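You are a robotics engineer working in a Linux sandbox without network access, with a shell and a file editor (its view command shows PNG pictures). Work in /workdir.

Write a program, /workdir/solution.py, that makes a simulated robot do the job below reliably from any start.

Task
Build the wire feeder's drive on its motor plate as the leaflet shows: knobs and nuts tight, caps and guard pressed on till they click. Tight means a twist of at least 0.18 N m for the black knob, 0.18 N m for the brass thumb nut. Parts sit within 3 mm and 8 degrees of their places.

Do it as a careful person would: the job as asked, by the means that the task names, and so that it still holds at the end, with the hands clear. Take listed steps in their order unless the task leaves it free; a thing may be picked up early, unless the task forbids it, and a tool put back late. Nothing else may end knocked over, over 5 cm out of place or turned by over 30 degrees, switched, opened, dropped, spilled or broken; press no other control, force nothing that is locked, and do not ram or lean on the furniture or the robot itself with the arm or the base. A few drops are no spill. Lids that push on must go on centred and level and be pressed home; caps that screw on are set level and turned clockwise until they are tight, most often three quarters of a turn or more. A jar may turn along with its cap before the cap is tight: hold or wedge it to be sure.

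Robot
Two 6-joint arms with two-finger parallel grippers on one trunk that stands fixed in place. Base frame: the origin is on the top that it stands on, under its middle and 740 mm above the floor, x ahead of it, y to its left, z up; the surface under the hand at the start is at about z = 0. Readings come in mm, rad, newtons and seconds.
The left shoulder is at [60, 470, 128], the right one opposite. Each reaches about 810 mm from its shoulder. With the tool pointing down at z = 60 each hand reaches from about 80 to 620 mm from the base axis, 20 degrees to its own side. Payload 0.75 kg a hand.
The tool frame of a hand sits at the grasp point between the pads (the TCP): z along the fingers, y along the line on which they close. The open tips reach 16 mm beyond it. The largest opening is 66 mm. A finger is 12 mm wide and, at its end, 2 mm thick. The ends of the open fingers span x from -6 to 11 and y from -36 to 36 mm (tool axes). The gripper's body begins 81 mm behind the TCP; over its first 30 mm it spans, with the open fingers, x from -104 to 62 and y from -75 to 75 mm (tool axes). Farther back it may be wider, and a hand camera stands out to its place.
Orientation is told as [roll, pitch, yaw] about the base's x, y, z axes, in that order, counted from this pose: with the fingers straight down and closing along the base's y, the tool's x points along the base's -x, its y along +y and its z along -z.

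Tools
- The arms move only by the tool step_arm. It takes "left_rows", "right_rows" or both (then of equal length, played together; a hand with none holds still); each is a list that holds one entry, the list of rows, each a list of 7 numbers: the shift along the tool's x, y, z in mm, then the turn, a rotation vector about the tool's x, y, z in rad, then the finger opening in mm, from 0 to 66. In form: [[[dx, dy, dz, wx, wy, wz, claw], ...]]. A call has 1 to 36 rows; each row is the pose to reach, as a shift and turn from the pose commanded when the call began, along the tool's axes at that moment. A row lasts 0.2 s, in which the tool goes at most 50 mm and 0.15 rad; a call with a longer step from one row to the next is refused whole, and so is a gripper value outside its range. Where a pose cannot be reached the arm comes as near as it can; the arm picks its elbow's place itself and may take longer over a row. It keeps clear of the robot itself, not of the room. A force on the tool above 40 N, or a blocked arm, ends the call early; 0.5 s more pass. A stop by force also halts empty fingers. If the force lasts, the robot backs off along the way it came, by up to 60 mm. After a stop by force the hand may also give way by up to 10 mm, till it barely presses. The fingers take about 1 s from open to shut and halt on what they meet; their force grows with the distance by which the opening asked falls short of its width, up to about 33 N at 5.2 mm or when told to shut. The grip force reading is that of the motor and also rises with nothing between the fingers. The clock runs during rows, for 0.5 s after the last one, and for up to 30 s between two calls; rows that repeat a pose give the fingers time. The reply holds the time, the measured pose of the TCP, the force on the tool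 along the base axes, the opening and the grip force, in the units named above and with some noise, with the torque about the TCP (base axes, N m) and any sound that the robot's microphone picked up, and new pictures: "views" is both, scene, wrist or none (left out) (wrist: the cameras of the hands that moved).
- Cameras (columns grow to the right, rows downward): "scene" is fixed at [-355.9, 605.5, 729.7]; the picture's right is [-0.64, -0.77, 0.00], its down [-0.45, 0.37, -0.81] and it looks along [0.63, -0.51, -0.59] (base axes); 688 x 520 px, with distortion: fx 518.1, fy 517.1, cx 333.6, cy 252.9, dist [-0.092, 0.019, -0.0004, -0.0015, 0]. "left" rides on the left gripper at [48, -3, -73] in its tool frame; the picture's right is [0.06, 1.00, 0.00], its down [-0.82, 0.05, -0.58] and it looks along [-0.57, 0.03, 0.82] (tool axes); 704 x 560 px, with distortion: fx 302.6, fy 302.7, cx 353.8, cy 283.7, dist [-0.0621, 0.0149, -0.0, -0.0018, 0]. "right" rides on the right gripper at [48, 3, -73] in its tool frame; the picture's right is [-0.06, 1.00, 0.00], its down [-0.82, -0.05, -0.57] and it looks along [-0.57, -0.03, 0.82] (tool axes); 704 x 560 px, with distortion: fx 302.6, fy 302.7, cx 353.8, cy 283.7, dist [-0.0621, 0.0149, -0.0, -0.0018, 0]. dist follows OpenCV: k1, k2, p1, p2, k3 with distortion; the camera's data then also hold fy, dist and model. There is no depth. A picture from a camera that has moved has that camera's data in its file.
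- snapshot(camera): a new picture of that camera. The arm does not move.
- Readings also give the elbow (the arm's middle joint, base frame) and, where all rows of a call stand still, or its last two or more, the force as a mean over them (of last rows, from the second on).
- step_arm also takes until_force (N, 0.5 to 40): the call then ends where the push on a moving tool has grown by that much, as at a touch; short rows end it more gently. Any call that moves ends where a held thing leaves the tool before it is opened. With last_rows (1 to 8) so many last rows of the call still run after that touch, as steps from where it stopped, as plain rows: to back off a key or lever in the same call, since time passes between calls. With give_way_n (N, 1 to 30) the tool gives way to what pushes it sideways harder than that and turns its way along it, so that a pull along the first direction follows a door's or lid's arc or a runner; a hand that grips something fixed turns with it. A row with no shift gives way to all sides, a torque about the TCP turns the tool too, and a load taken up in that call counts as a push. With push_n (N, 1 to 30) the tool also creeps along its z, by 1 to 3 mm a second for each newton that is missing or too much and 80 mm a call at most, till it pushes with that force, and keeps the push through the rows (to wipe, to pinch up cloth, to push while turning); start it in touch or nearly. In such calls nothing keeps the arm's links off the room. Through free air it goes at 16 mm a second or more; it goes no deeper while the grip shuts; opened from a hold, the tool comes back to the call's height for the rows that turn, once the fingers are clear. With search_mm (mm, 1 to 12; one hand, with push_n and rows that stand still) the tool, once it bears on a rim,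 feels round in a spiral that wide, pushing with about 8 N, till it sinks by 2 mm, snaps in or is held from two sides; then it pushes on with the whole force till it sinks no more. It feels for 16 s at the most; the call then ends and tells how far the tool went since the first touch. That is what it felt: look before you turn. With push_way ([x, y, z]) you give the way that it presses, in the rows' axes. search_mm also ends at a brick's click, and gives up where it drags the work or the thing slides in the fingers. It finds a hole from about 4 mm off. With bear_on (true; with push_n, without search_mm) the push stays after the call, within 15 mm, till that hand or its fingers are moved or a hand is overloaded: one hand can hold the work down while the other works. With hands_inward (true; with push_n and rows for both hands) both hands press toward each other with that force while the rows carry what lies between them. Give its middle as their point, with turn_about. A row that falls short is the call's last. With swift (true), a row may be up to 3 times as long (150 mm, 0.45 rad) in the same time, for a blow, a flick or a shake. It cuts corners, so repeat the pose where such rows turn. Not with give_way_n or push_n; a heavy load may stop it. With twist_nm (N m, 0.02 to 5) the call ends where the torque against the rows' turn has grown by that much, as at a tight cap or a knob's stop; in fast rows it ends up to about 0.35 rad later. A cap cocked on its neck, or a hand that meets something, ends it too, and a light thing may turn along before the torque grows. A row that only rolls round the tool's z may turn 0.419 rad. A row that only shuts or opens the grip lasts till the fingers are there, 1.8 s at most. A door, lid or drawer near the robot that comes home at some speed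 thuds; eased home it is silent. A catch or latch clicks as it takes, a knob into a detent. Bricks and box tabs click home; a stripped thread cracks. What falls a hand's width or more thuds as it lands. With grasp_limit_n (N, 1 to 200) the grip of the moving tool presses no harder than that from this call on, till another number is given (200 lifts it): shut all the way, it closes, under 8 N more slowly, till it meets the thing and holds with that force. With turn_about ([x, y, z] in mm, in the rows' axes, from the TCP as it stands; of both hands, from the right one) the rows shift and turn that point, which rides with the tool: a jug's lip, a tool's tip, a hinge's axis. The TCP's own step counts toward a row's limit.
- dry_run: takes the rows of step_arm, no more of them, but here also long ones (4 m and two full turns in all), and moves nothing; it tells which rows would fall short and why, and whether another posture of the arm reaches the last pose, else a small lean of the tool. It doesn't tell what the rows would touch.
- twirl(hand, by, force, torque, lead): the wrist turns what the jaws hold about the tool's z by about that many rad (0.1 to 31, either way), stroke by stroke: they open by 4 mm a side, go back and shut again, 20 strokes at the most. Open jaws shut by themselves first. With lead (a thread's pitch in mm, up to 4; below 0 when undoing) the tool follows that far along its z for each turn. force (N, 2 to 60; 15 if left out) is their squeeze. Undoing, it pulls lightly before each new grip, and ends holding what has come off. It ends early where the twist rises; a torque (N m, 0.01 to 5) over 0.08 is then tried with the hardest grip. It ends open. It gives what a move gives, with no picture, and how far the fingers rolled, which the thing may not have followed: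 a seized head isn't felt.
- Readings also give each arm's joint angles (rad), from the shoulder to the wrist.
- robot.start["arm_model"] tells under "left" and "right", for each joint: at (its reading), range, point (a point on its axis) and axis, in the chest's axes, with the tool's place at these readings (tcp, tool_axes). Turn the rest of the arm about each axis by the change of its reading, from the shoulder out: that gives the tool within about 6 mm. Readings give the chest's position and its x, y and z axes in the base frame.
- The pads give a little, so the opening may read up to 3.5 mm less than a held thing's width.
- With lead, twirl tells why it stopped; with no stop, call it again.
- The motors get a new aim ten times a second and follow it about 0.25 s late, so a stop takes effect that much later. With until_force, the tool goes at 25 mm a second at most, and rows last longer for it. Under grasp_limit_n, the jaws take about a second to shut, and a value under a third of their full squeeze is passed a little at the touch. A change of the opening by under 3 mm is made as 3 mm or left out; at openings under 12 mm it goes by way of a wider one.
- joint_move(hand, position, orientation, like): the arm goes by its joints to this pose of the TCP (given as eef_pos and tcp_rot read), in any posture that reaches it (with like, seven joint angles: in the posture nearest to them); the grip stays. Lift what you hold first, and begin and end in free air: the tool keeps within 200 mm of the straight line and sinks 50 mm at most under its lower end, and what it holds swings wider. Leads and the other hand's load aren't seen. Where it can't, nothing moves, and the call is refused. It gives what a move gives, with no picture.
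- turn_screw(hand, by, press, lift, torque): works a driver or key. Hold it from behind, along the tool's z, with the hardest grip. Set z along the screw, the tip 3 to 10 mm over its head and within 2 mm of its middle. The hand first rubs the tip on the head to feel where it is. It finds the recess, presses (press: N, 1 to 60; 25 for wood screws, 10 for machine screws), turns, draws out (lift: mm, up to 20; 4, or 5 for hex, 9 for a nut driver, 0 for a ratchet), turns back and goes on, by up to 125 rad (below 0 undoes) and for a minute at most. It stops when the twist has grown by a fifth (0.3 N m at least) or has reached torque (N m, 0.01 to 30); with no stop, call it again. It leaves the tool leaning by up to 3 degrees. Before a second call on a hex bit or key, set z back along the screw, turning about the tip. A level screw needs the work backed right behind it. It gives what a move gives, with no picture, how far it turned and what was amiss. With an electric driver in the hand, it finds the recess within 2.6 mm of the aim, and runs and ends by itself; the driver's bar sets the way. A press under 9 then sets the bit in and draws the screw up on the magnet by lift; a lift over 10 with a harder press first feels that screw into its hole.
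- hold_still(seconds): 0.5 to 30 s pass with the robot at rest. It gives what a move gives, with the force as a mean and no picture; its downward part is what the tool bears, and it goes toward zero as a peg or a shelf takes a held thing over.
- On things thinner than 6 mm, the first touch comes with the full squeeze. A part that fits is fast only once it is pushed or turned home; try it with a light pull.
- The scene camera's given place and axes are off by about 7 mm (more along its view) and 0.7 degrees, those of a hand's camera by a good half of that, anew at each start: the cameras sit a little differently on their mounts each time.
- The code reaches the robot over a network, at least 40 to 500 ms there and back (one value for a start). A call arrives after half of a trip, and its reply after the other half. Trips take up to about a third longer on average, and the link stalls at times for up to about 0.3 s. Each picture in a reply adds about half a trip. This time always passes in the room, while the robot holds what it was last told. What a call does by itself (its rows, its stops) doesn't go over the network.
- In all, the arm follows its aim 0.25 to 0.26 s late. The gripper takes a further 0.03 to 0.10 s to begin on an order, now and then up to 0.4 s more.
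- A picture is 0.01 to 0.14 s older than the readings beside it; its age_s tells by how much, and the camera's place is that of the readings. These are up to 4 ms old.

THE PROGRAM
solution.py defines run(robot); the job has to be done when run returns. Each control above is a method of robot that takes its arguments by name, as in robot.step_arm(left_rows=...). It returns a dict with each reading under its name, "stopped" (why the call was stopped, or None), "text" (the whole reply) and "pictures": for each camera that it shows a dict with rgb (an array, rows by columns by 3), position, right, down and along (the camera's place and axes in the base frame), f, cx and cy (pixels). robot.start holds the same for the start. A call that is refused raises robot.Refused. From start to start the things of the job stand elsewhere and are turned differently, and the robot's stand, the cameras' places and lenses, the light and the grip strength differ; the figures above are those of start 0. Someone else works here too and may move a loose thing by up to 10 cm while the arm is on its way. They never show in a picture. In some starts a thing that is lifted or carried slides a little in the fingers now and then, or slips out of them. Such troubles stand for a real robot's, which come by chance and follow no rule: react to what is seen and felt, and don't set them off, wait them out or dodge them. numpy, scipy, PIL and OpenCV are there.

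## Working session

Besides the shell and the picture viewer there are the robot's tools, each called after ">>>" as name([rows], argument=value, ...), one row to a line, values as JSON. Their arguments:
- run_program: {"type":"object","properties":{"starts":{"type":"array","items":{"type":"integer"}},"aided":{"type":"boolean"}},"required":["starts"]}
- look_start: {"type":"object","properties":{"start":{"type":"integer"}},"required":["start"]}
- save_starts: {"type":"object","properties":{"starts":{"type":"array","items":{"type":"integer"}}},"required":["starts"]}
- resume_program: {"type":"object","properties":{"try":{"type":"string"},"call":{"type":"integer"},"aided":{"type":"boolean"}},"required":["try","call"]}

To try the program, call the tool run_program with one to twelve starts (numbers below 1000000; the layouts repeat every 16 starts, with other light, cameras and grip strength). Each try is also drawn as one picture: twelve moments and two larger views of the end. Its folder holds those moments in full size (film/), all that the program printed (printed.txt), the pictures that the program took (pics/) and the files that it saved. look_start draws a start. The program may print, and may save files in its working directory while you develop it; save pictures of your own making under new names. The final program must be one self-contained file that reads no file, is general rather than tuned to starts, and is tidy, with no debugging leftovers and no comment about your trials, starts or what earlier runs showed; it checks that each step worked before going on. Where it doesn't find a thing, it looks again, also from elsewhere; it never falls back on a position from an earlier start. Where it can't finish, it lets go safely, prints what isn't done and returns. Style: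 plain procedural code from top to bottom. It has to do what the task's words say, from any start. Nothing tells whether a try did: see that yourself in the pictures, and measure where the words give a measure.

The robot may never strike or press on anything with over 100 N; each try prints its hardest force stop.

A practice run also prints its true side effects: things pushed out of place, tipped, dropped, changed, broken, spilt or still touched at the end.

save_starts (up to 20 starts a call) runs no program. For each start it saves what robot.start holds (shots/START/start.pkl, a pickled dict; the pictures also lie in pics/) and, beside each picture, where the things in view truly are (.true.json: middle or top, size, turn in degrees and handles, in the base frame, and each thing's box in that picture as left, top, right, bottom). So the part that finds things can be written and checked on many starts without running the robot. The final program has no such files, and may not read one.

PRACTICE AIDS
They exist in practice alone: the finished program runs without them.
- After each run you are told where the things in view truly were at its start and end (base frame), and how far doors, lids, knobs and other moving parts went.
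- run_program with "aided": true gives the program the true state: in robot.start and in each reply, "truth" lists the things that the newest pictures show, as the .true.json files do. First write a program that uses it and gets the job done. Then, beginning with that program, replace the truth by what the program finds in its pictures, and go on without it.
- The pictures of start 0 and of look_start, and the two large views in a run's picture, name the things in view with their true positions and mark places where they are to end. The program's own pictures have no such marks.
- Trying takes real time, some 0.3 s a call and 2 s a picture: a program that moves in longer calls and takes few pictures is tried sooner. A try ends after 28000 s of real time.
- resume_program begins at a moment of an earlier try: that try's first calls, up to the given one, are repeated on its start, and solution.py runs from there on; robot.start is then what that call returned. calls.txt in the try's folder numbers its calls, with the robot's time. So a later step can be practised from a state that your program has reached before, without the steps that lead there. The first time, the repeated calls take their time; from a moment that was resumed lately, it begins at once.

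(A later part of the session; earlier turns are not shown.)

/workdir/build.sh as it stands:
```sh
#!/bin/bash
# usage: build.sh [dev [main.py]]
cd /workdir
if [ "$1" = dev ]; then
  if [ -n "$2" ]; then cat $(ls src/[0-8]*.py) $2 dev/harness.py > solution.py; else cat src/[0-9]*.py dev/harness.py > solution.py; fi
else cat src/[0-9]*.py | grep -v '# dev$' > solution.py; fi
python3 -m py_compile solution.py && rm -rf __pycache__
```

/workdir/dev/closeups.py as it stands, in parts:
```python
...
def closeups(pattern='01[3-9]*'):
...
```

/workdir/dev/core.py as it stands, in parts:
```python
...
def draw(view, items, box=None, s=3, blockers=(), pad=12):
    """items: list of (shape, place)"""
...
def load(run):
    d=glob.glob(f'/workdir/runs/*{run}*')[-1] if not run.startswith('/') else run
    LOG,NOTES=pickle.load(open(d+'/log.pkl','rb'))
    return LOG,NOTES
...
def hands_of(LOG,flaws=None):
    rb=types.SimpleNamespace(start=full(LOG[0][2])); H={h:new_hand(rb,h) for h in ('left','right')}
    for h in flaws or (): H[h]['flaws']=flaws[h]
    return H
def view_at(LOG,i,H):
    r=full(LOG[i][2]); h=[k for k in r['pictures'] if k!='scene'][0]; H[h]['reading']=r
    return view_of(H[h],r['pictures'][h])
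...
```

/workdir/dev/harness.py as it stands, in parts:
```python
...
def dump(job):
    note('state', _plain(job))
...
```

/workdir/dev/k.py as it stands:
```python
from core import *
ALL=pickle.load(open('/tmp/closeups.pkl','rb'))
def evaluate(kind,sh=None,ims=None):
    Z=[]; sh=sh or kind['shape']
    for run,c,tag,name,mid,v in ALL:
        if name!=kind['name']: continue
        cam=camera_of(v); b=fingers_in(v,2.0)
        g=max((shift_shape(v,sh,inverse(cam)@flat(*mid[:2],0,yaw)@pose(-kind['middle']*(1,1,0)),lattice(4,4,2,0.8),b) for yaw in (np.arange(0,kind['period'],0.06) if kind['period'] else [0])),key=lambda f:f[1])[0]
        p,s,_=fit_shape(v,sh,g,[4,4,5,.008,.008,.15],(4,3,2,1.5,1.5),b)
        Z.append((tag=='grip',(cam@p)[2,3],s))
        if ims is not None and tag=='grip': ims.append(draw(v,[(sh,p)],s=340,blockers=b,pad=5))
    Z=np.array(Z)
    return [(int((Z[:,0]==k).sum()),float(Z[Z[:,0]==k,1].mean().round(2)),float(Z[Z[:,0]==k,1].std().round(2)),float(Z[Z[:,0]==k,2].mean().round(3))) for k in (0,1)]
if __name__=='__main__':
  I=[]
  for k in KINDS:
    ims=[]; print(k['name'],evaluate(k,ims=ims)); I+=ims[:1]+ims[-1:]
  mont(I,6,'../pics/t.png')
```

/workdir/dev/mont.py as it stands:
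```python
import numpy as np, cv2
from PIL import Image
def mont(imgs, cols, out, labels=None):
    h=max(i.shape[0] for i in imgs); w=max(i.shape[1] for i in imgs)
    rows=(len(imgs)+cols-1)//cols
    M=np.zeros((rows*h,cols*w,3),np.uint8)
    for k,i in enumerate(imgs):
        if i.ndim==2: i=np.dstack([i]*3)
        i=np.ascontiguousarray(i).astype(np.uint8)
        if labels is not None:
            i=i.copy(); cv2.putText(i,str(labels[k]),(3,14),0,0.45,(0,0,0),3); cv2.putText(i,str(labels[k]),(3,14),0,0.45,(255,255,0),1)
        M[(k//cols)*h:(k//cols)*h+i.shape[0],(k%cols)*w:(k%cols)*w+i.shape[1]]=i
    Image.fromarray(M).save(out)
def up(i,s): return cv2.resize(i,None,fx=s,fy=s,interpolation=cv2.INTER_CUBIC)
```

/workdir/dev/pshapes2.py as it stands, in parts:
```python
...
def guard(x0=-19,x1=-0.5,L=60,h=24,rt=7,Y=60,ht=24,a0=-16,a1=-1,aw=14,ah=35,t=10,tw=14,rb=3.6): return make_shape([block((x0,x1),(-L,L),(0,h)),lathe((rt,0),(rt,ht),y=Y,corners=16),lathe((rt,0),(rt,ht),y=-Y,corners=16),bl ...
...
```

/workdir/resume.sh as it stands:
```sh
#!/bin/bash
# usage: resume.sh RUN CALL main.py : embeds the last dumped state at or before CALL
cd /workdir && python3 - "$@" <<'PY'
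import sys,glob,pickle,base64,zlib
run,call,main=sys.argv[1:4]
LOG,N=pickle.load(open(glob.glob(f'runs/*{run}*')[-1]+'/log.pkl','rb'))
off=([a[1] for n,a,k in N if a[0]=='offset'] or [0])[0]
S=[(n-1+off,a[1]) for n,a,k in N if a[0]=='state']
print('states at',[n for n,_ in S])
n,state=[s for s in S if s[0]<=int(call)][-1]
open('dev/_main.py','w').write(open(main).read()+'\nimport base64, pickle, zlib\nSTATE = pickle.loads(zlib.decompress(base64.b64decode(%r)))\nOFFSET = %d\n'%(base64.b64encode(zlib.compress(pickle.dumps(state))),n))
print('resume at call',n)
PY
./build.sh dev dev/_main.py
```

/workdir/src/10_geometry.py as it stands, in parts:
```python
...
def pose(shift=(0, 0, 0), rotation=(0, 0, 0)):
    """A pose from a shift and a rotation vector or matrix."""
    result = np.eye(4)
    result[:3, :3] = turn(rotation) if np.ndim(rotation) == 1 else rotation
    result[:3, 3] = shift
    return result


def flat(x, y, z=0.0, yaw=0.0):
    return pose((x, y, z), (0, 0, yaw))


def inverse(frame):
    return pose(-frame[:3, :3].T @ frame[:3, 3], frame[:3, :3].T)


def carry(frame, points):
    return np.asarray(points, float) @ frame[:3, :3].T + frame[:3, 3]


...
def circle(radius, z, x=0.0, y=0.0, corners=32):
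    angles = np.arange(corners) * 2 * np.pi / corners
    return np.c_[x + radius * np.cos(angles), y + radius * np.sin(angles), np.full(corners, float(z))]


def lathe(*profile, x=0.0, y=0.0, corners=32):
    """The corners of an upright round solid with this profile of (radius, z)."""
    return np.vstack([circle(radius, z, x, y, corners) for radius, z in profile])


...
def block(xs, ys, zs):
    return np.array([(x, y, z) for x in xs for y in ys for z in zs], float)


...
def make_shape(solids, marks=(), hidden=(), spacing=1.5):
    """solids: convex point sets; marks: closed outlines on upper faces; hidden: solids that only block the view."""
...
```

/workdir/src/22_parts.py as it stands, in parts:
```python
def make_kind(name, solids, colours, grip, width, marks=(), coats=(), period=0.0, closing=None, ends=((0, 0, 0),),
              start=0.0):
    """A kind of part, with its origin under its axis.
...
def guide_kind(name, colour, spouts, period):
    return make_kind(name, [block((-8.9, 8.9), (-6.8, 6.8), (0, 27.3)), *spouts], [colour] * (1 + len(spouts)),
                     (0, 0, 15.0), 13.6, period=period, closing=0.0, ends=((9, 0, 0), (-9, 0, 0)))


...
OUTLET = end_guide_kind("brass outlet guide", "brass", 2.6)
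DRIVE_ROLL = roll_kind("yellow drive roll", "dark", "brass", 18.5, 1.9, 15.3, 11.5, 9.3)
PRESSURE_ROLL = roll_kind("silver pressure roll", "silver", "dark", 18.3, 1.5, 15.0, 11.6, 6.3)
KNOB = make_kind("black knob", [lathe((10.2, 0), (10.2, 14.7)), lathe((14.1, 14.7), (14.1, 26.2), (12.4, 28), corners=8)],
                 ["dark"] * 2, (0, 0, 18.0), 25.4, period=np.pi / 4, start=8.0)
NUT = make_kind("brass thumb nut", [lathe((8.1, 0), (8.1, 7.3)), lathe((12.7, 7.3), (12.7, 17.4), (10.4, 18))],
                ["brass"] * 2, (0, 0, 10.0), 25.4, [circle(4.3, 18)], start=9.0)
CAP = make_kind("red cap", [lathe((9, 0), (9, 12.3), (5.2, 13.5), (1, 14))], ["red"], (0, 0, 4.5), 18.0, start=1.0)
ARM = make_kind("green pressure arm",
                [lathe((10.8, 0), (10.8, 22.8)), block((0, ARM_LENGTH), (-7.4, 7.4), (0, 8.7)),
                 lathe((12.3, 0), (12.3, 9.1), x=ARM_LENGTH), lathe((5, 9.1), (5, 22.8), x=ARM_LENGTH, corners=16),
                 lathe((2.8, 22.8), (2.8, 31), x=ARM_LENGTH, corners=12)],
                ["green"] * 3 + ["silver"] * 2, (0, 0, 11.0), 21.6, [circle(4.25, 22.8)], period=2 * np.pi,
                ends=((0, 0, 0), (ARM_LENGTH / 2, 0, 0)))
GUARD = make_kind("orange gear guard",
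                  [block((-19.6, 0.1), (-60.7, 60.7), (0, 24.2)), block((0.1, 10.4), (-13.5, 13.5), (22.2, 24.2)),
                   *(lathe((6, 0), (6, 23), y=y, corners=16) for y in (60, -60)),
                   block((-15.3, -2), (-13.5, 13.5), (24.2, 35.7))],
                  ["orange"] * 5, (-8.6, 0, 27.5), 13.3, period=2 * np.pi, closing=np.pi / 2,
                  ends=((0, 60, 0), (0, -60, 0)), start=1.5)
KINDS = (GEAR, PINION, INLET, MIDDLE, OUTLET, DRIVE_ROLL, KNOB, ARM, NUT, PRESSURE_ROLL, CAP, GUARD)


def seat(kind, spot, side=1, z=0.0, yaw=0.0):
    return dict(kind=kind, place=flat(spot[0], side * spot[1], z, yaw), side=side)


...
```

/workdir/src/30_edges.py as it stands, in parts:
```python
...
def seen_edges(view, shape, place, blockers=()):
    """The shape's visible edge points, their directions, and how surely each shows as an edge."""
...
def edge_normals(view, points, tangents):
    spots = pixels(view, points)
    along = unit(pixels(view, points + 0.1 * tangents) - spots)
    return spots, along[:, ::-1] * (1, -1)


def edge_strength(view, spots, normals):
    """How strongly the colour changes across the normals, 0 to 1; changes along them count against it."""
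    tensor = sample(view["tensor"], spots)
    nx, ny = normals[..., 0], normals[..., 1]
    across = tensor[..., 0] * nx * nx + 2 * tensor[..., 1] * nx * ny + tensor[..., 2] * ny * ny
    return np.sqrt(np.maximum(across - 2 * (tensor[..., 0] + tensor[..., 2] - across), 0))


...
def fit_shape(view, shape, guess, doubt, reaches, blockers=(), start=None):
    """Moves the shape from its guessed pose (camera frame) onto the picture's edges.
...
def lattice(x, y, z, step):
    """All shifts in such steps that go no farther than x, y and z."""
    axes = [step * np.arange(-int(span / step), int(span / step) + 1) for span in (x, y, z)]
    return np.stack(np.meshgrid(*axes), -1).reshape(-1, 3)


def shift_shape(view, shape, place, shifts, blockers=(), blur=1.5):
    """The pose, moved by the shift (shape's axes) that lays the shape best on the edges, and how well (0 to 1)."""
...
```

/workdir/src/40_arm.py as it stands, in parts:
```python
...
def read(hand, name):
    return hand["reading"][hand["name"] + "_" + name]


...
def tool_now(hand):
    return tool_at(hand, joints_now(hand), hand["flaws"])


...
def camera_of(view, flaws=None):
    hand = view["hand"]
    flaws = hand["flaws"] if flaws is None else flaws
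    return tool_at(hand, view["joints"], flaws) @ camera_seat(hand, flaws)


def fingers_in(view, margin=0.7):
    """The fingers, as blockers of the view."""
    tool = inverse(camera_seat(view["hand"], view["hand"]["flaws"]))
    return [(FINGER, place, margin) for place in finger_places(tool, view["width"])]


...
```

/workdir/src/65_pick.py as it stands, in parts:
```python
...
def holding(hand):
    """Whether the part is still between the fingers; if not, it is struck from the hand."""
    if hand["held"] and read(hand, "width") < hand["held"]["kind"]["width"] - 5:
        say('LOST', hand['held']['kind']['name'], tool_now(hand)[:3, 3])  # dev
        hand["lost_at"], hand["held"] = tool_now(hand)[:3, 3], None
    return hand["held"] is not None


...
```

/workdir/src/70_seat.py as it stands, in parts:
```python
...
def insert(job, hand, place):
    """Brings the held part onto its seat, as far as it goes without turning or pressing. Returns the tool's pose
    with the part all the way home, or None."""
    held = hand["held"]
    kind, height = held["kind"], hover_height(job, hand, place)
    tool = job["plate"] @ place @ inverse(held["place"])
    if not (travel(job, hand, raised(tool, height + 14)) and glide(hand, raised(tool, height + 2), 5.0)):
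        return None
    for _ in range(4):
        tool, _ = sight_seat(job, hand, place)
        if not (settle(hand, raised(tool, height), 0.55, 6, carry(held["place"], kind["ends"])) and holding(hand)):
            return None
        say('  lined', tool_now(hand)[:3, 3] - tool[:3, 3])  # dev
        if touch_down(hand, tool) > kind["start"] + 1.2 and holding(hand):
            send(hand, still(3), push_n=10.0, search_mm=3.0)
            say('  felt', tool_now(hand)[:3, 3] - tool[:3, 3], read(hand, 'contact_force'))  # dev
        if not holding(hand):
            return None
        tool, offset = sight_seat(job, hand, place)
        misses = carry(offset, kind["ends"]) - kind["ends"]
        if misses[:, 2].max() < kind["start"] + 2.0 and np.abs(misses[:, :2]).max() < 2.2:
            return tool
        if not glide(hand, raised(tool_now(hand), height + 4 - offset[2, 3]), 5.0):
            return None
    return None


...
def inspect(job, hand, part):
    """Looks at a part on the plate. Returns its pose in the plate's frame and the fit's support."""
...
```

View /workdir/pics/t.png

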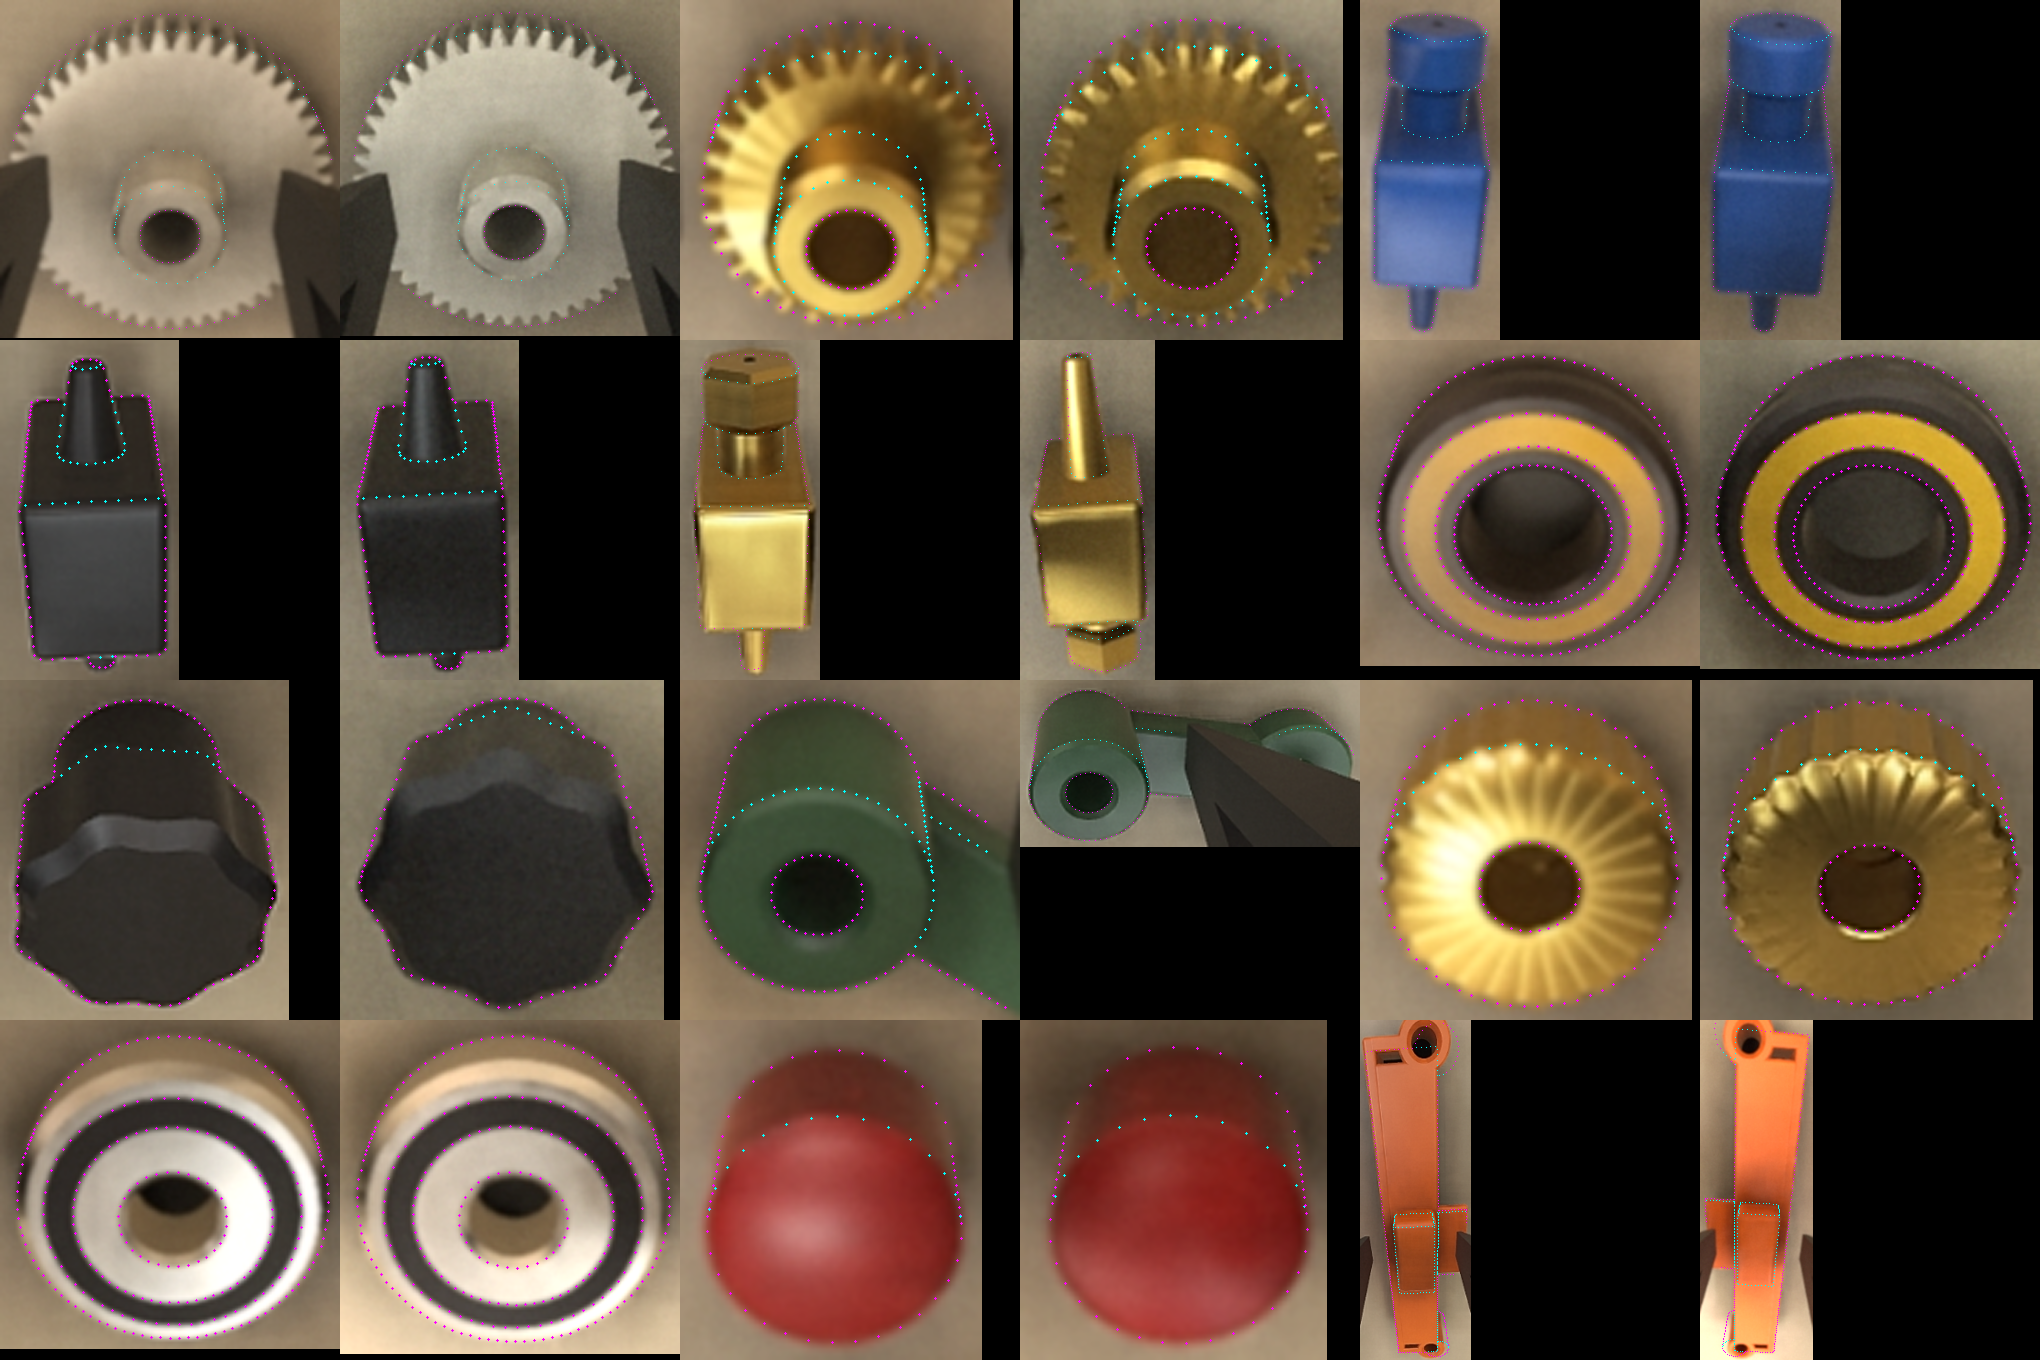

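```bash
cd /workdir/dev; cat > g.py <<'E'
from core import *
ALL=[c for c in pickle.load(open('/tmp/closeups.pkl','rb')) if 'guard' in c[3]]
LOG,N=load('008_start3'); _,plate,flaws,S=N[-1][1]; H=hands_of(LOG,flaws)
for n,a,_ in N:
    if a[0]=='close' and a[1]=='guard': ALL.append(('008',n,'x','guard',np.array([382,-206,0.]),view_at(LOG,n-1,H)))
pickle.dump([(r,c,t,n,m,dict(v,hand={k:x for k,x in v['hand'].items() if k not in('robot','reading')})) for r,c,t,n,m,v in ALL],open('/tmp/guard.pkl','wb'))
ims=[];kind=GUARD;sh=kind['shape']
for run,c,tag,name,mid,v in ALL:
    cam=camera_of(v); b=fingers_in(v,2.0)
    g=max((shift_shape(v,sh,inverse(cam)@flat(*mid[:2],0,yaw)@pose(-kind['middle']*(1,1,0)),lattice(6,6,0,1),b) for yaw in np.arange(0,6.28,0.04)),key=lambda f:f[1])[0]
    p,s,_=fit_shape(v,sh,g,[4,4,.5,.008,.008,.15],(4,3,2,1.5,1.5),b)
    print(run,c,s); ims.append(draw(v,[(sh,p)],s=680,blockers=b,pad=8))
mont(ims,5,'../pics/t.png')
E
python3 g.py; grep -h guard /workdir/shots/0/pics/*.true.json -A12 | tr -d ' \n' | cut -c1-600
```

```text
015_start0 1015 0.6216996770628439
015_start0 1020 0.5975462761471818
015_start0 1037 0.5946120726840316
015_start0 1041 0.5777077266571649
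008 38 0.6445974028827589
008 42 0.4747840451609547
008 48 0.541666509860354
008 54 0.5377110988492732
008 59 0.48684481215191766
```

View /workdir/pics/t.png

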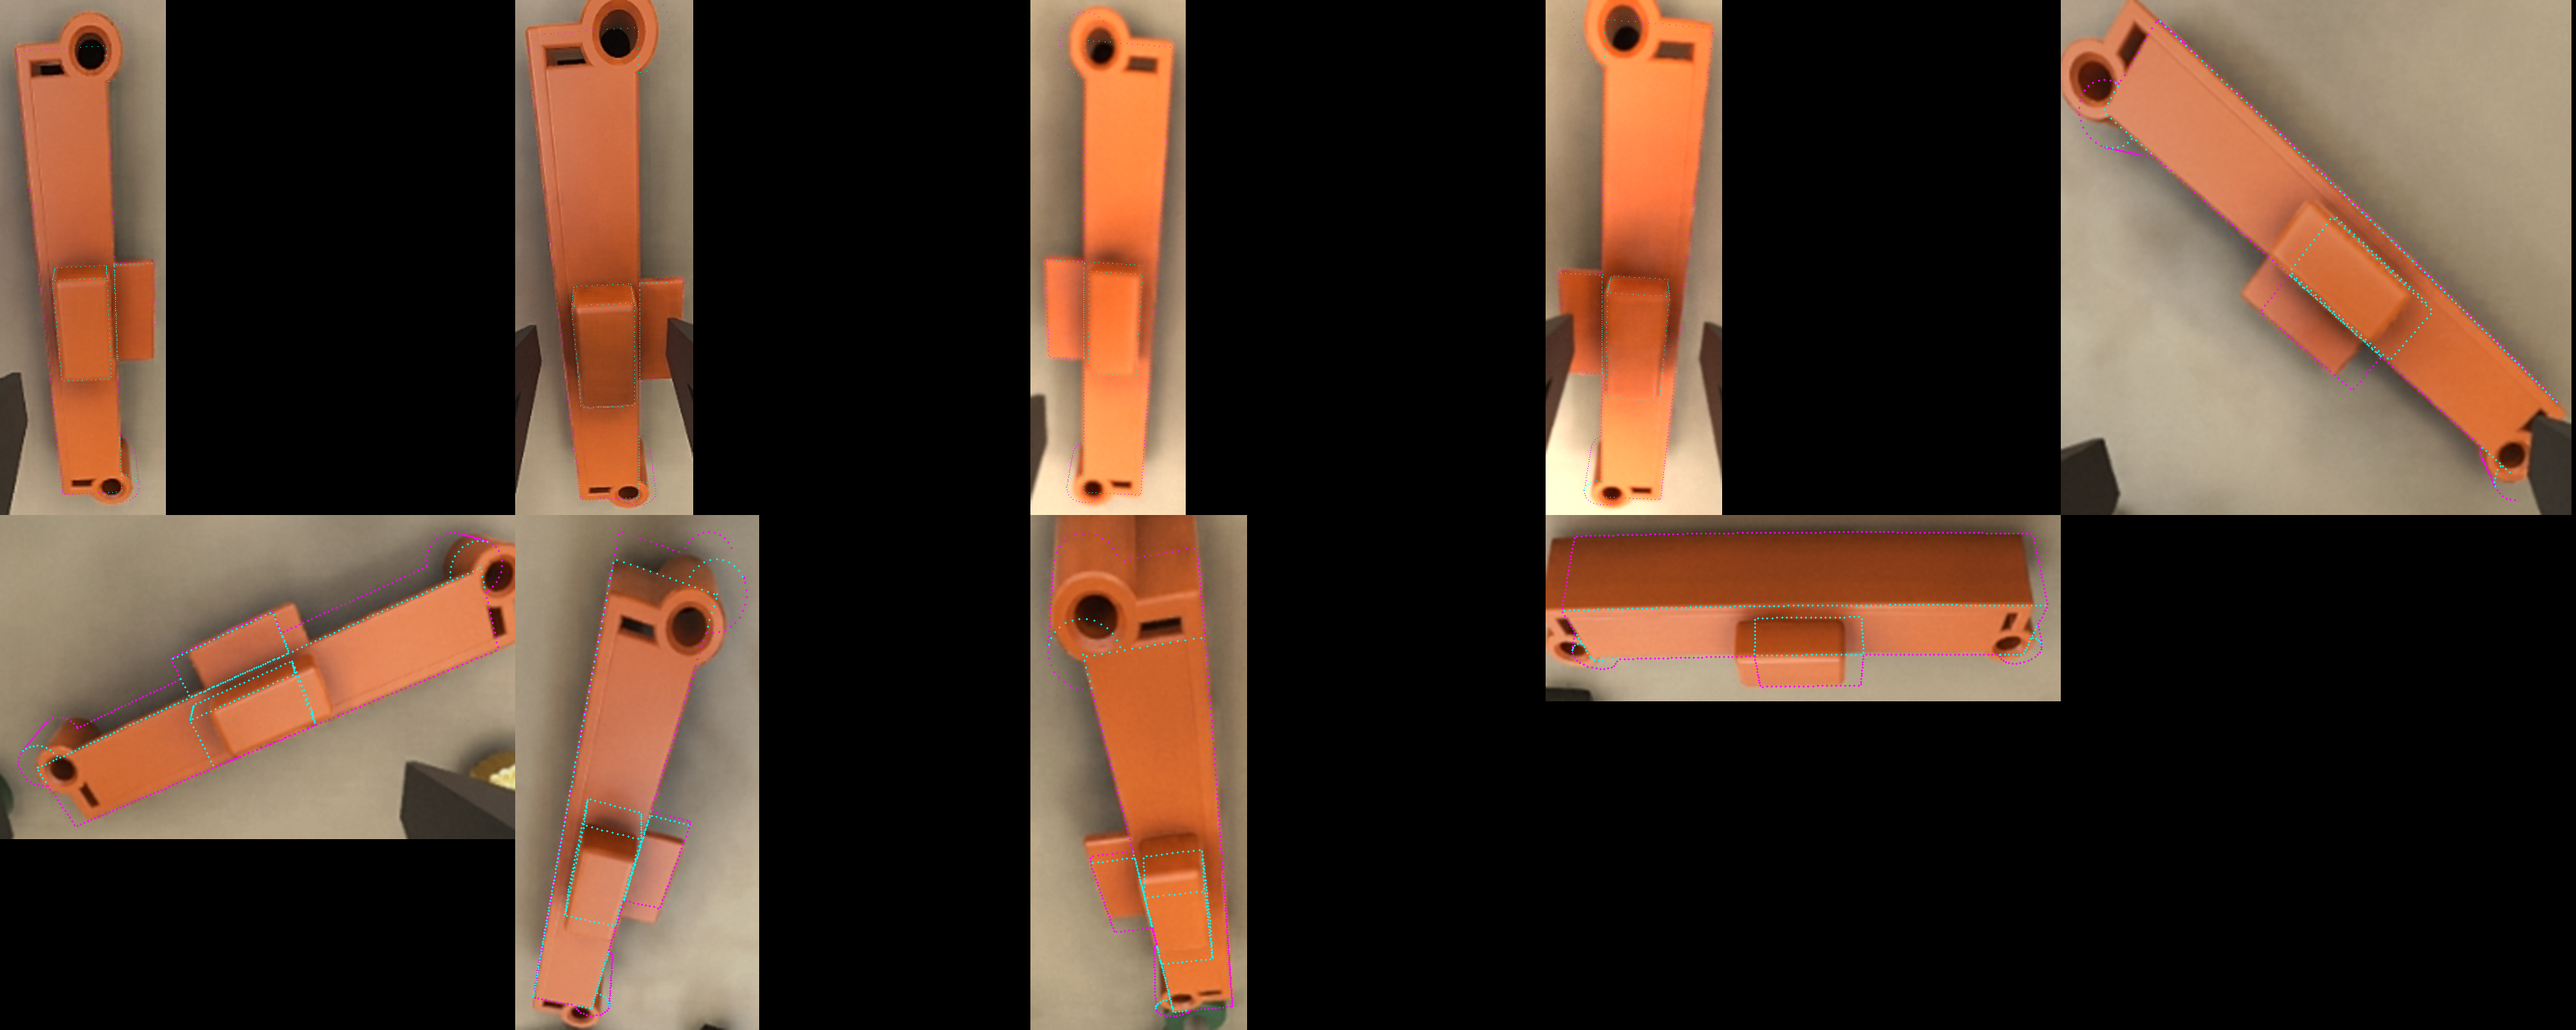

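```bash
cd /workdir/dev; grep -n "def tune" -A28 *.py | head -50; grep -n "def guard" -A8 pshapes2.py
```

```text
pshapes.py:37:def tune(f,views,places,guess,doubt,rounds=(1.5,0.8,0.4,0.2),only=None,P=None):
pshapes.py-38-    P=P or defaults(f)
pshapes.py-39-    def ev(P,fit=1):
pshapes.py-40-        sh=f(**P); pl=[fit_shape(v,sh,g,doubt,(1.5,)*fit,start=p)[0] for v,p,g in zip(views,places,guess)]
pshapes.py-41-        return np.mean([score(v,sh,p) for v,p in zip(views,pl)]),pl
pshapes.py-42-    for st in rounds:
pshapes.py-43-        best,places=ev(P,2)
pshapes.py-44-        for k in only or P:
pshapes.py-45-            for sg in (1,-1):
pshapes.py-46-                moved=False
pshapes.py-47-                for it in range(3):
pshapes.py-48-                    Q=dict(P); Q[k]=round(Q[k]+sg*st,2)
pshapes.py-49-                    try: s,pl=ev(Q)
pshapes.py-50-                    except Exception: break
pshapes.py-51-                    if s>best+1e-4: best,P,moved=s,Q,True; places=pl
pshapes.py-52-                    else: break
pshapes.py-53-                if moved: break
pshapes.py-54-    return P,places,best
--
pshapes2.py:18:def tune(f,views,places,guess,doubt,rounds,only=None,P=None):
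pshapes2.py-19-    P=P or defaults(f); B=[fingers_in(v,1.5) for v in views]
pshapes2.py-20-    def ev(P,fit=1):
pshapes2.py-21-        sh=f(**P); pl=[fit_shape(v,sh,g,doubt,(1.5,)*fit,b,start=p)[0] for v,p,g,b in zip(views,places,guess,B)]
pshapes2.py-22-        return np.mean([score(v,sh,p,b) for v,p,b in zip(views,pl,B)]),pl
pshapes2.py-23-    for st in rounds:
pshapes2.py-24-        best,places=ev(P,2)
pshapes2.py-25-        for k in only or P:
pshapes2.py-26-            for sg in (1,-1):
pshapes2.py-27-                moved=False
pshapes2.py-28-                for it in range(3):
pshapes2.py-29-                    Q=dict(P); Q[k]=round(Q[k]+sg*st,2)
pshapes2.py-30-                    try: s,pl=ev(Q)
pshapes2.py-31-                    except Exception: break
pshapes2.py-32-                    if s>best+1e-4: best,P,moved=s,Q,True; places=pl
pshapes2.py-33-                    else: break
pshapes2.py-34-                if moved: break
pshapes2.py-35-    return P,places,best
13:def guard(x0=-19,x1=-0.5,L=60,h=24,rt=7,Y=60,ht=24,a0=-16,a1=-1,aw=14,ah=35,t=10,tw=14,rb=3.6): return make_shape([block((x0,x1),(-L,L),(0,h)),lathe((rt,0),(rt,ht),y=Y,corners=16),lathe((rt,0),(rt,ht),y=-Y,corners=16),block((a0,a1),(-aw,aw),(h,ah)),block((x1,t),(-tw,tw),(h-2,h))],[circle(rb,ht,y=Y,corners=16),circle(rb,ht,y=-Y,corners=16)])
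14-def defaults(f): return {k:v.default for k,v in inspect.signature(f).parameters.items()}
15-def score(view,sh,pl,bl=()):
16-    p,t,w=seen_edges(view,sh,pl,bl); s,n=edge_normals(view,carry(pl,p),t@pl[:3,:3].T)
17-    return (w*np.sqrt(edge_strength(view,s[None],n[None])[0])).sum()/w.sum()
18-def tune(f,views,places,guess,doubt,rounds,only=None,P=None):
19-    P=P or defaults(f); B=[fingers_in(v,1.5) for v in views]
20-    def ev(P,fit=1):
21-        sh=f(**P); pl=[fit_shape(v,sh,g,doubt,(1.5,)*fit,b,start=p)[0] for v,p,g,b in zip(views,places,guess,B)]
```

```bash
cd /workdir/dev; cat > g.py <<'E'
from core import *
import inspect
def defaults(f): return {k:v.default for k,v in inspect.signature(f).parameters.items()}
def score(view,sh,pl,bl=()):
    p,t,w=seen_edges(view,sh,pl,bl); s,n=edge_normals(view,carry(pl,p),t@pl[:3,:3].T)
    return (w*np.sqrt(edge_strength(view,s[None],n[None])[0])).sum()/w.sum()
def tune(f,views,places,guess,doubt,rounds,only=None,P=None):
    P=P or defaults(f); B=[fingers_in(v,1.5) for v in views]
    def ev(P,fit=1):
        sh=f(**P); pl=[fit_shape(v,sh,g,doubt,(1.5,)*fit,b,start=p)[0] for v,p,g,b in zip(views,places,guess,B)]
        return np.mean([score(v,sh,p,b) for v,p,b in zip(views,pl,B)]),pl
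    for st in rounds:
        best,places=ev(P,2)
        for k in only or P:
            for sg in (1,-1):
                moved=False
                for it in range(3):
                    Q=dict(P); Q[k]=round(Q[k]+sg*st,2)
                    try: s,pl=ev(Q)
                    except Exception: break
                    if s>best+1e-4: best,P,moved=s,Q,True; places=pl
                    else: break
                if moved: break
    return P,places,best
def guard(x0=-17.3,x1=2.4,L=60.7,h=24.2,rt=6.5,ht=24.2,a0=-13,a1=0.3,aw=13.5,ah=35.7,t=12.7,tw=13.5,rb=3.6,th=2):
    return make_shape([block((x0,x1),(-L,L),(0,h)),*(lathe((rt,0),(rt,ht),y=y,corners=24) for y in (60,-60)),block((a0,a1),(-aw,aw),(h,ah)),block((x1,t),(-tw,tw),(h-th,h))],[circle(rb,ht+.01,y=y,corners=16) for y in (60,-60)],spacing=1.2)
if __name__=='__main__':
    ALL=pickle.load(open('/tmp/guard.pkl','rb'))
    V=[];PL=[];G=[];sh=guard(); D=[4,4,.3,.004,.004,.15]
    for run,c,tag,name,mid,v in ALL:
        cam=camera_of(v); b=fingers_in(v,2.0)
        g=max((shift_shape(v,sh,inverse(cam)@flat(*mid[:2],0,yaw)@pose((2.3,0,0)),lattice(6,14,0,1),b) for yaw in np.arange(0,6.28,0.03)),key=lambda f:f[1])[0]
        p,s,_=fit_shape(v,sh,g,D,(4,3,2,1.5,1.5),b); print(s)
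        V.append(v);PL.append(p);G.append(g)
    P,PL,b=tune(guard,V,PL,G,D,(0.7,0.4,0.2,0.1)); print(P,b); sh=guard(**P)
    for v,p in zip(V,PL):
        q,s,_=fit_shape(v,sh,p,[4,4,5,.008,.008,.15],(3,2,1.5,1.5),fingers_in(v,2.)); print((camera_of(v)@q)[2,3].round(2),s.round(2))
    mont([draw(v,[(sh,p)],s=620,blockers=fingers_in(v,2.),pad=8) for v,p in zip(V,PL)][1:9:2]+[draw(V[6],[(sh,PL[6])],s=620),draw(V[8],[(sh,PL[8])],s=620)],3,'../pics/t.png')
E
time python3 g.py
```

```text
0.6600348305135855
0.620471381313273
0.6362218410566097
0.5964678224901369
0.7377158402068719
0.5822481197753304
0.6851612933502554
0.6625681717105244
0.5267693090508122
{'x0': -17.4, 'x1': 2.4, 'L': 61.8, 'h': 23.1, 'rt': 6.0, 'ht': 23.5, 'a0': -13, 'a1': 0.9, 'aw': 13.3, 'ah': 34.8, 't': 12.9, 'tw': 13.8, 'rb': 4.1, 'th': 2.7} 2.1276374713363677
1.56 0.78
0.17 0.72
1.88 0.71
1.14 0.72
1.25 0.81
0.51 0.66
0.44 0.71
0.47 0.75
-0.94 0.73
real	0m27.447s
user	0m24.159s
sys	0m3.178s
```

View /workdir/pics/t.png

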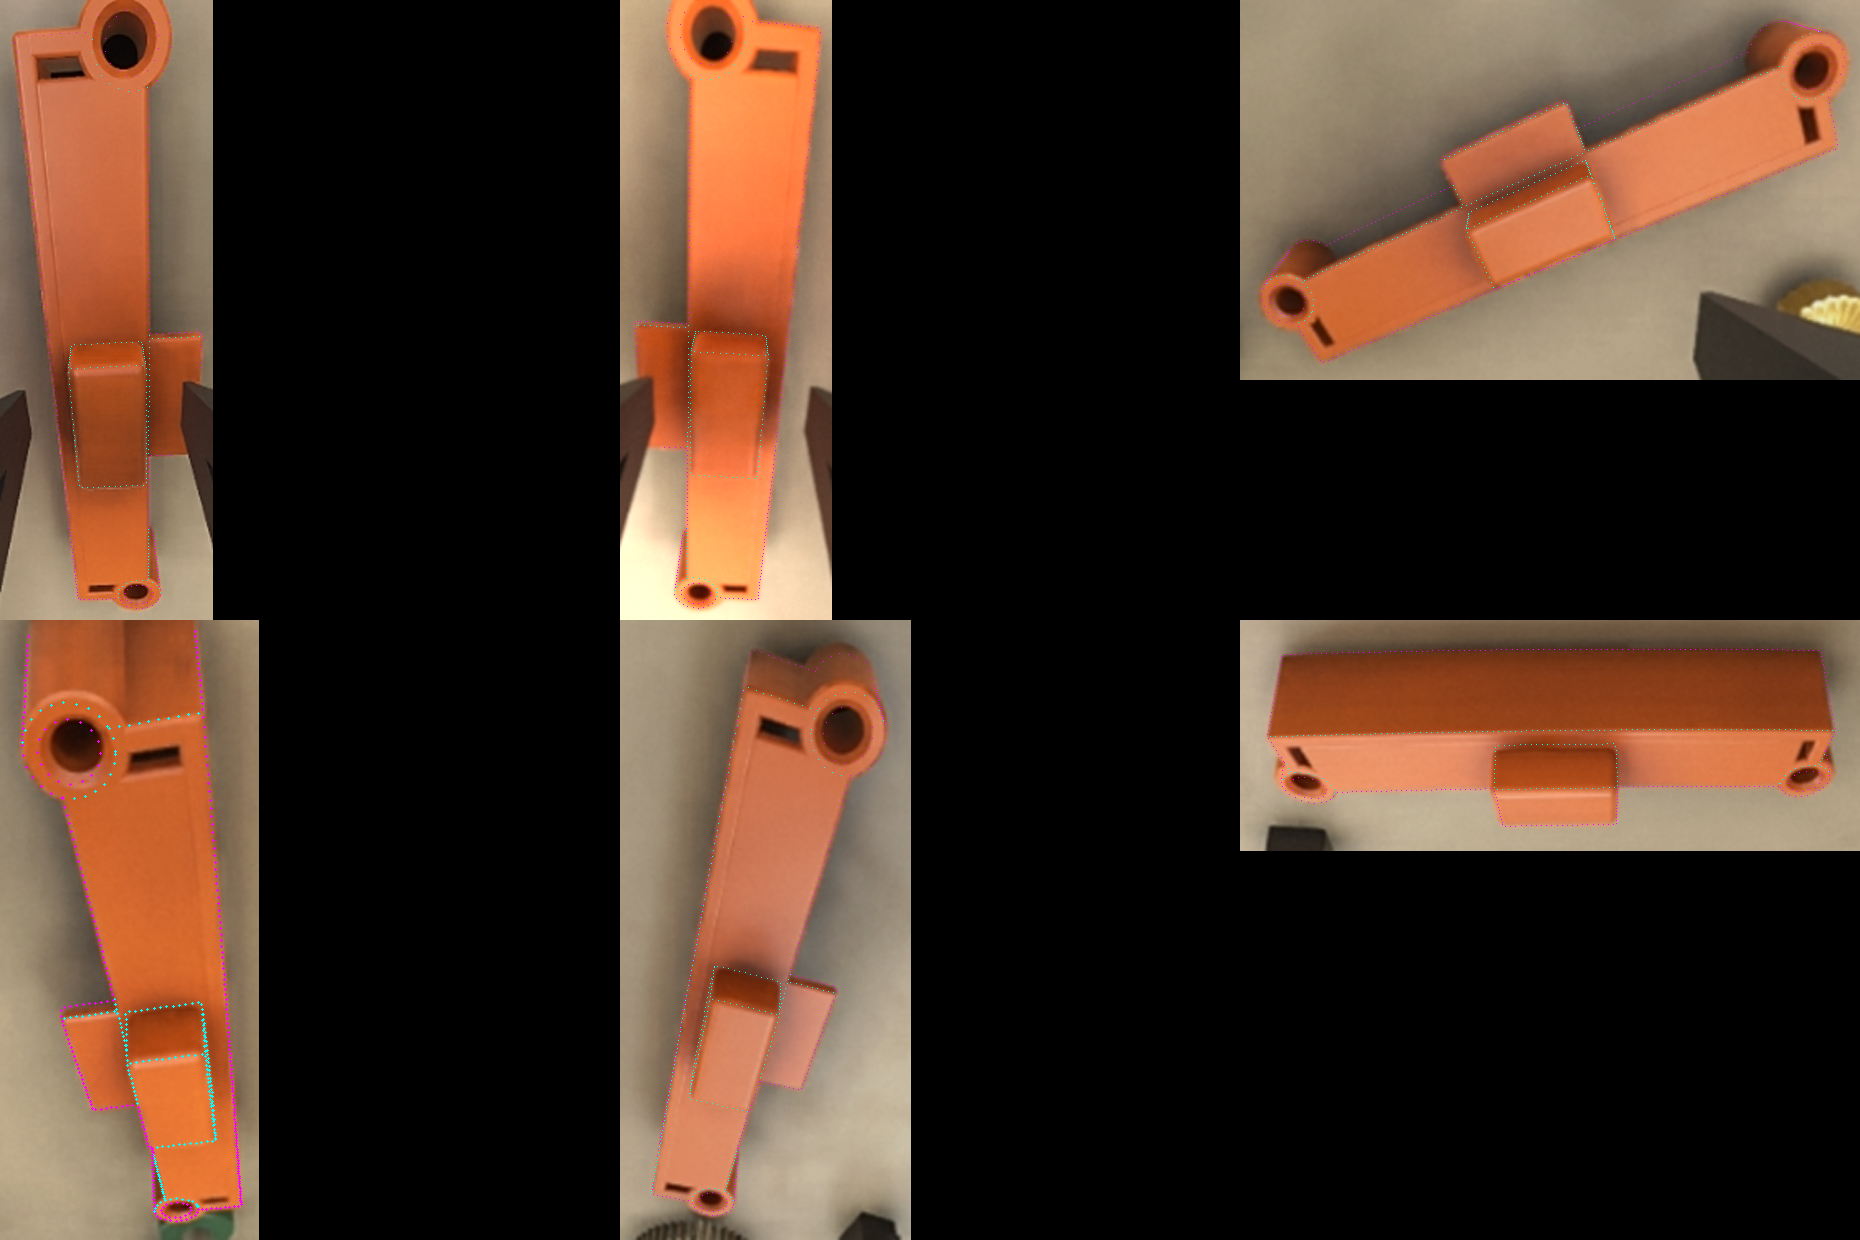

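```bash
cd /workdir; python3 - <<'E'
import re
p='src/22_parts.py'; s=open(p).read()
a=s.index('GUARD = make_kind'); b=s.index('KINDS =')
s=s[:a]+'''GUARD = make_kind("orange gear guard",
                  [block((-17.4, 2.4), (-61.8, 61.8), (0, 23.3)), block((2.4, 12.9), (-13.8, 13.8), (20.5, 23.3)),
                   *(lathe((6.1, 0), (6.1, 23.9), y=y, corners=24) for y in (60, -60)),
                   block((-13, 0.9), (-13.4, 13.4), (23.3, 35))],
                  ["orange"] * 5, (-6.05, 0, 26.5), 13.9, [circle(4.1, 23.95, y=y, corners=16) for y in (60, -60)],
                  period=2 * np.pi, closing=np.pi / 2, ends=((0, 60, 0), (0, -60, 0)), start=1.5)
'''+s[b:]
s=s.replace('"dark", "brass", 18.5, 1.9, 15.3, 11.5, 9.3)','"dark", "brass", 18.7, 1.9, 15.5, 11.6, 9.3)')
s=s.replace('[lathe((10.8, 0), (10.8, 22.8)), block','[lathe((11, 0), (11, 22.8)), block').replace('(0, 0, 11.0), 21.6, [circle(4.25, 22.8)]','(0, 0, 11.0), 22.0, [circle(4.3, 22.8)]')
s=s.replace('block((-8.9, 8.9), (-6.8, 6.8), (0, 27.3))','block((-8.8, 8.8), (-6.75, 6.75), (0, 26.9))')
open(p,'w').write(s)
p='src/70_seat.py'; s=open(p).read()
s=s.replace('''        if not holding(hand):
            return None
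        tool, offset = sight''','''        if not holding(hand):
            return None
        if kind in THREADED and tool_now(hand)[2, 3] - tool[2, 3] < kind["start"] + 2.0:
            return tool
        tool, offset = sight''')
open(p,'w').write(s)
p='src/22_parts.py'; s=open(p).read()
s=s.replace('''PRESSURE_ROLL, CAP, GUARD)
''','''PRESSURE_ROLL, CAP, GUARD)
THREADED, PRESSED = (KNOB, NUT), (CAP, GUARD)
''')
s=s.replace('def seat(kind','def seat(kind')
open(p,'w').write(s)
E
sed -i 's/if kind in THREADED and/if any(kind is k for k in THREADED) and/' src/70_seat.py
cd dev; python3 k.py; cd ..; grep -n "kind in (" dev/main5.py
```

```text
white gear [(5, 1.01, 1.51, 0.437), (6, 0.43, 1.39, 0.399)]
brass pinion [(3, 0.29, 1.58, 0.552), (3, 0.0, 1.36, 0.557)]
blue inlet guide [(2, -1.63, 0.46, 0.699), (2, 0.42, 0.28, 0.637)]
black middle guide [(3, 0.23, 0.12, 0.825), (3, -0.3, 0.27, 0.795)]
brass outlet guide [(2, -2.14, 0.14, 0.649), (2, -0.72, 0.16, 0.628)]
yellow drive roll [(6, 0.19, 1.01, 0.844), (8, 0.43, 0.91, 0.862)]
black knob [(9, 0.54, 0.67, 0.859), (14, 0.13, 0.31, 0.814)]
green pressure arm [(2, 1.04, 0.61, 0.739), (3, 0.49, 0.79, 0.855)]
brass thumb nut [(2, -0.73, 1.59, 0.784), (3, -0.12, 0.26, 0.784)]
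silver pressure roll [(3, -0.55, 0.97, 0.7), (3, 0.65, 0.53, 0.835)]
red cap [(6, -0.32, 0.57, 0.892), (16, -0.19, 0.48, 0.785)]
orange gear guard [(2, 1.49, 0.15, 0.739), (2, 0.43, 0.51, 0.713)]
54:        if kind in (PRESSURE_ROLL, CAP):
63:        if kind in (KNOB, NUT): say('tight', screw_on(hand, tool))
64:        if kind in (CAP, GUARD): say('pressed', press_home(hand, tool))
```

```bash
cd /workdir; sed -i 's/if any(kind is k for k in THREADED) and/if kind in THREADED and/' src/70_seat.py; ./resume.sh 019_start2 258 dev/main5.py
```

```text
states at [68, 93, 109, 139, 159, 178, 199, 220, 258]
resume at call 258
```

>>> resume_program(try="019_start2", call=258, aided=true)

```text
start 2: the program ran to its end; ended at 1117 s after 146 calls; force stops 0; side effects: wd arm0 is still touched; picture: runs/020_start2/film.png
truly, at the start (base frame, mm): brass pinion middle [99.0, 285.0, 10.0], turned -57.0 degrees; blue inlet guide middle [360.0, 262.0, 14.0], turned 98.0 degrees; black middle guide middle [433.0, -440.0, 14.0], turned -135.0 degrees; brass outlet guide middle [403.0, -167.0, 14.0], turned -155.0 degrees; white gear middle [251.0, 71.0, 11.0], turned 134.0 degrees; yellow drive roll middle [260.0, 141.0, 6.0], turned -82.0 degrees; green pressure arm middle [466.0, -92.0, 16.0], turned 38.0 degrees; silver pressure roll middle [406.0, 130.0, 6.0], turned 93.0 degrees; white gear middle [221.0, -490.0, 11.0], turned 77.0 degrees; yellow drive roll middle [130.0, -78.0, 6.0], turned -129.0 degrees; green pressure arm middle [163.0, -329.0, 16.0], turned -133.0 degrees; silver pressure roll middle [401.0, -294.0, 6.0], turned -105.0 degrees; black knob middle [500.0, 150.0, 14.0], turned 179.0 degrees; red cap middle [353.0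, 35.0, 7.0], turned 71.0 degrees; brass thumb nut middle [253.0, 206.0, 9.0], turned 161.0 degrees; black knob middle [151.0, -188.0, 14.0], turned -62.0 degrees
truly, at the end (base frame, mm): brass pinion middle [238.0, -100.0, 60.0], turned -36.0 degrees; blue inlet guide middle [271.0, -32.0, 67.0], turned -92.0 degrees; black middle guide middle [275.0, -100.0, 64.0], turned -90.0 degrees; brass outlet guide middle [275.0, -171.0, 64.0], turned 90.0 degrees; white gear middle [256.0, -69.0, 61.0], turned 129.0 degrees; yellow drive roll middle [257.0, -131.0, 66.0], turned -102.0 degrees; green pressure arm middle [302.0, -48.0, 131.0], turned -90.0 degrees; white gear middle [257.0, -132.0, 61.0], turned 146.0 degrees; yellow drive roll middle [256.0, -69.0, 66.0], turned -120.0 degrees; green pressure arm middle [163.0, -329.0, 16.0], turned -133.0 degrees; silver pressure roll middle [401.0, -294.0, 6.0], turned -105.0 degrees; black knob middle [256.0, -132.0, 86.0], turned 95.0 degrees; brass thumb nut middle [253.0, 206.0, 9.0], turned 161.0 degrees; black knob middle [256.0, -68.0, 86.0], turned -74.0 degrees; red cap middle [474.0, 4.0, 7.0], turned 152.0 degrees; brass thumb nut middle [73.0, -315.0, 9.0], turned 62.0 degrees
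not inserted green pressure arm
cpu 16
```

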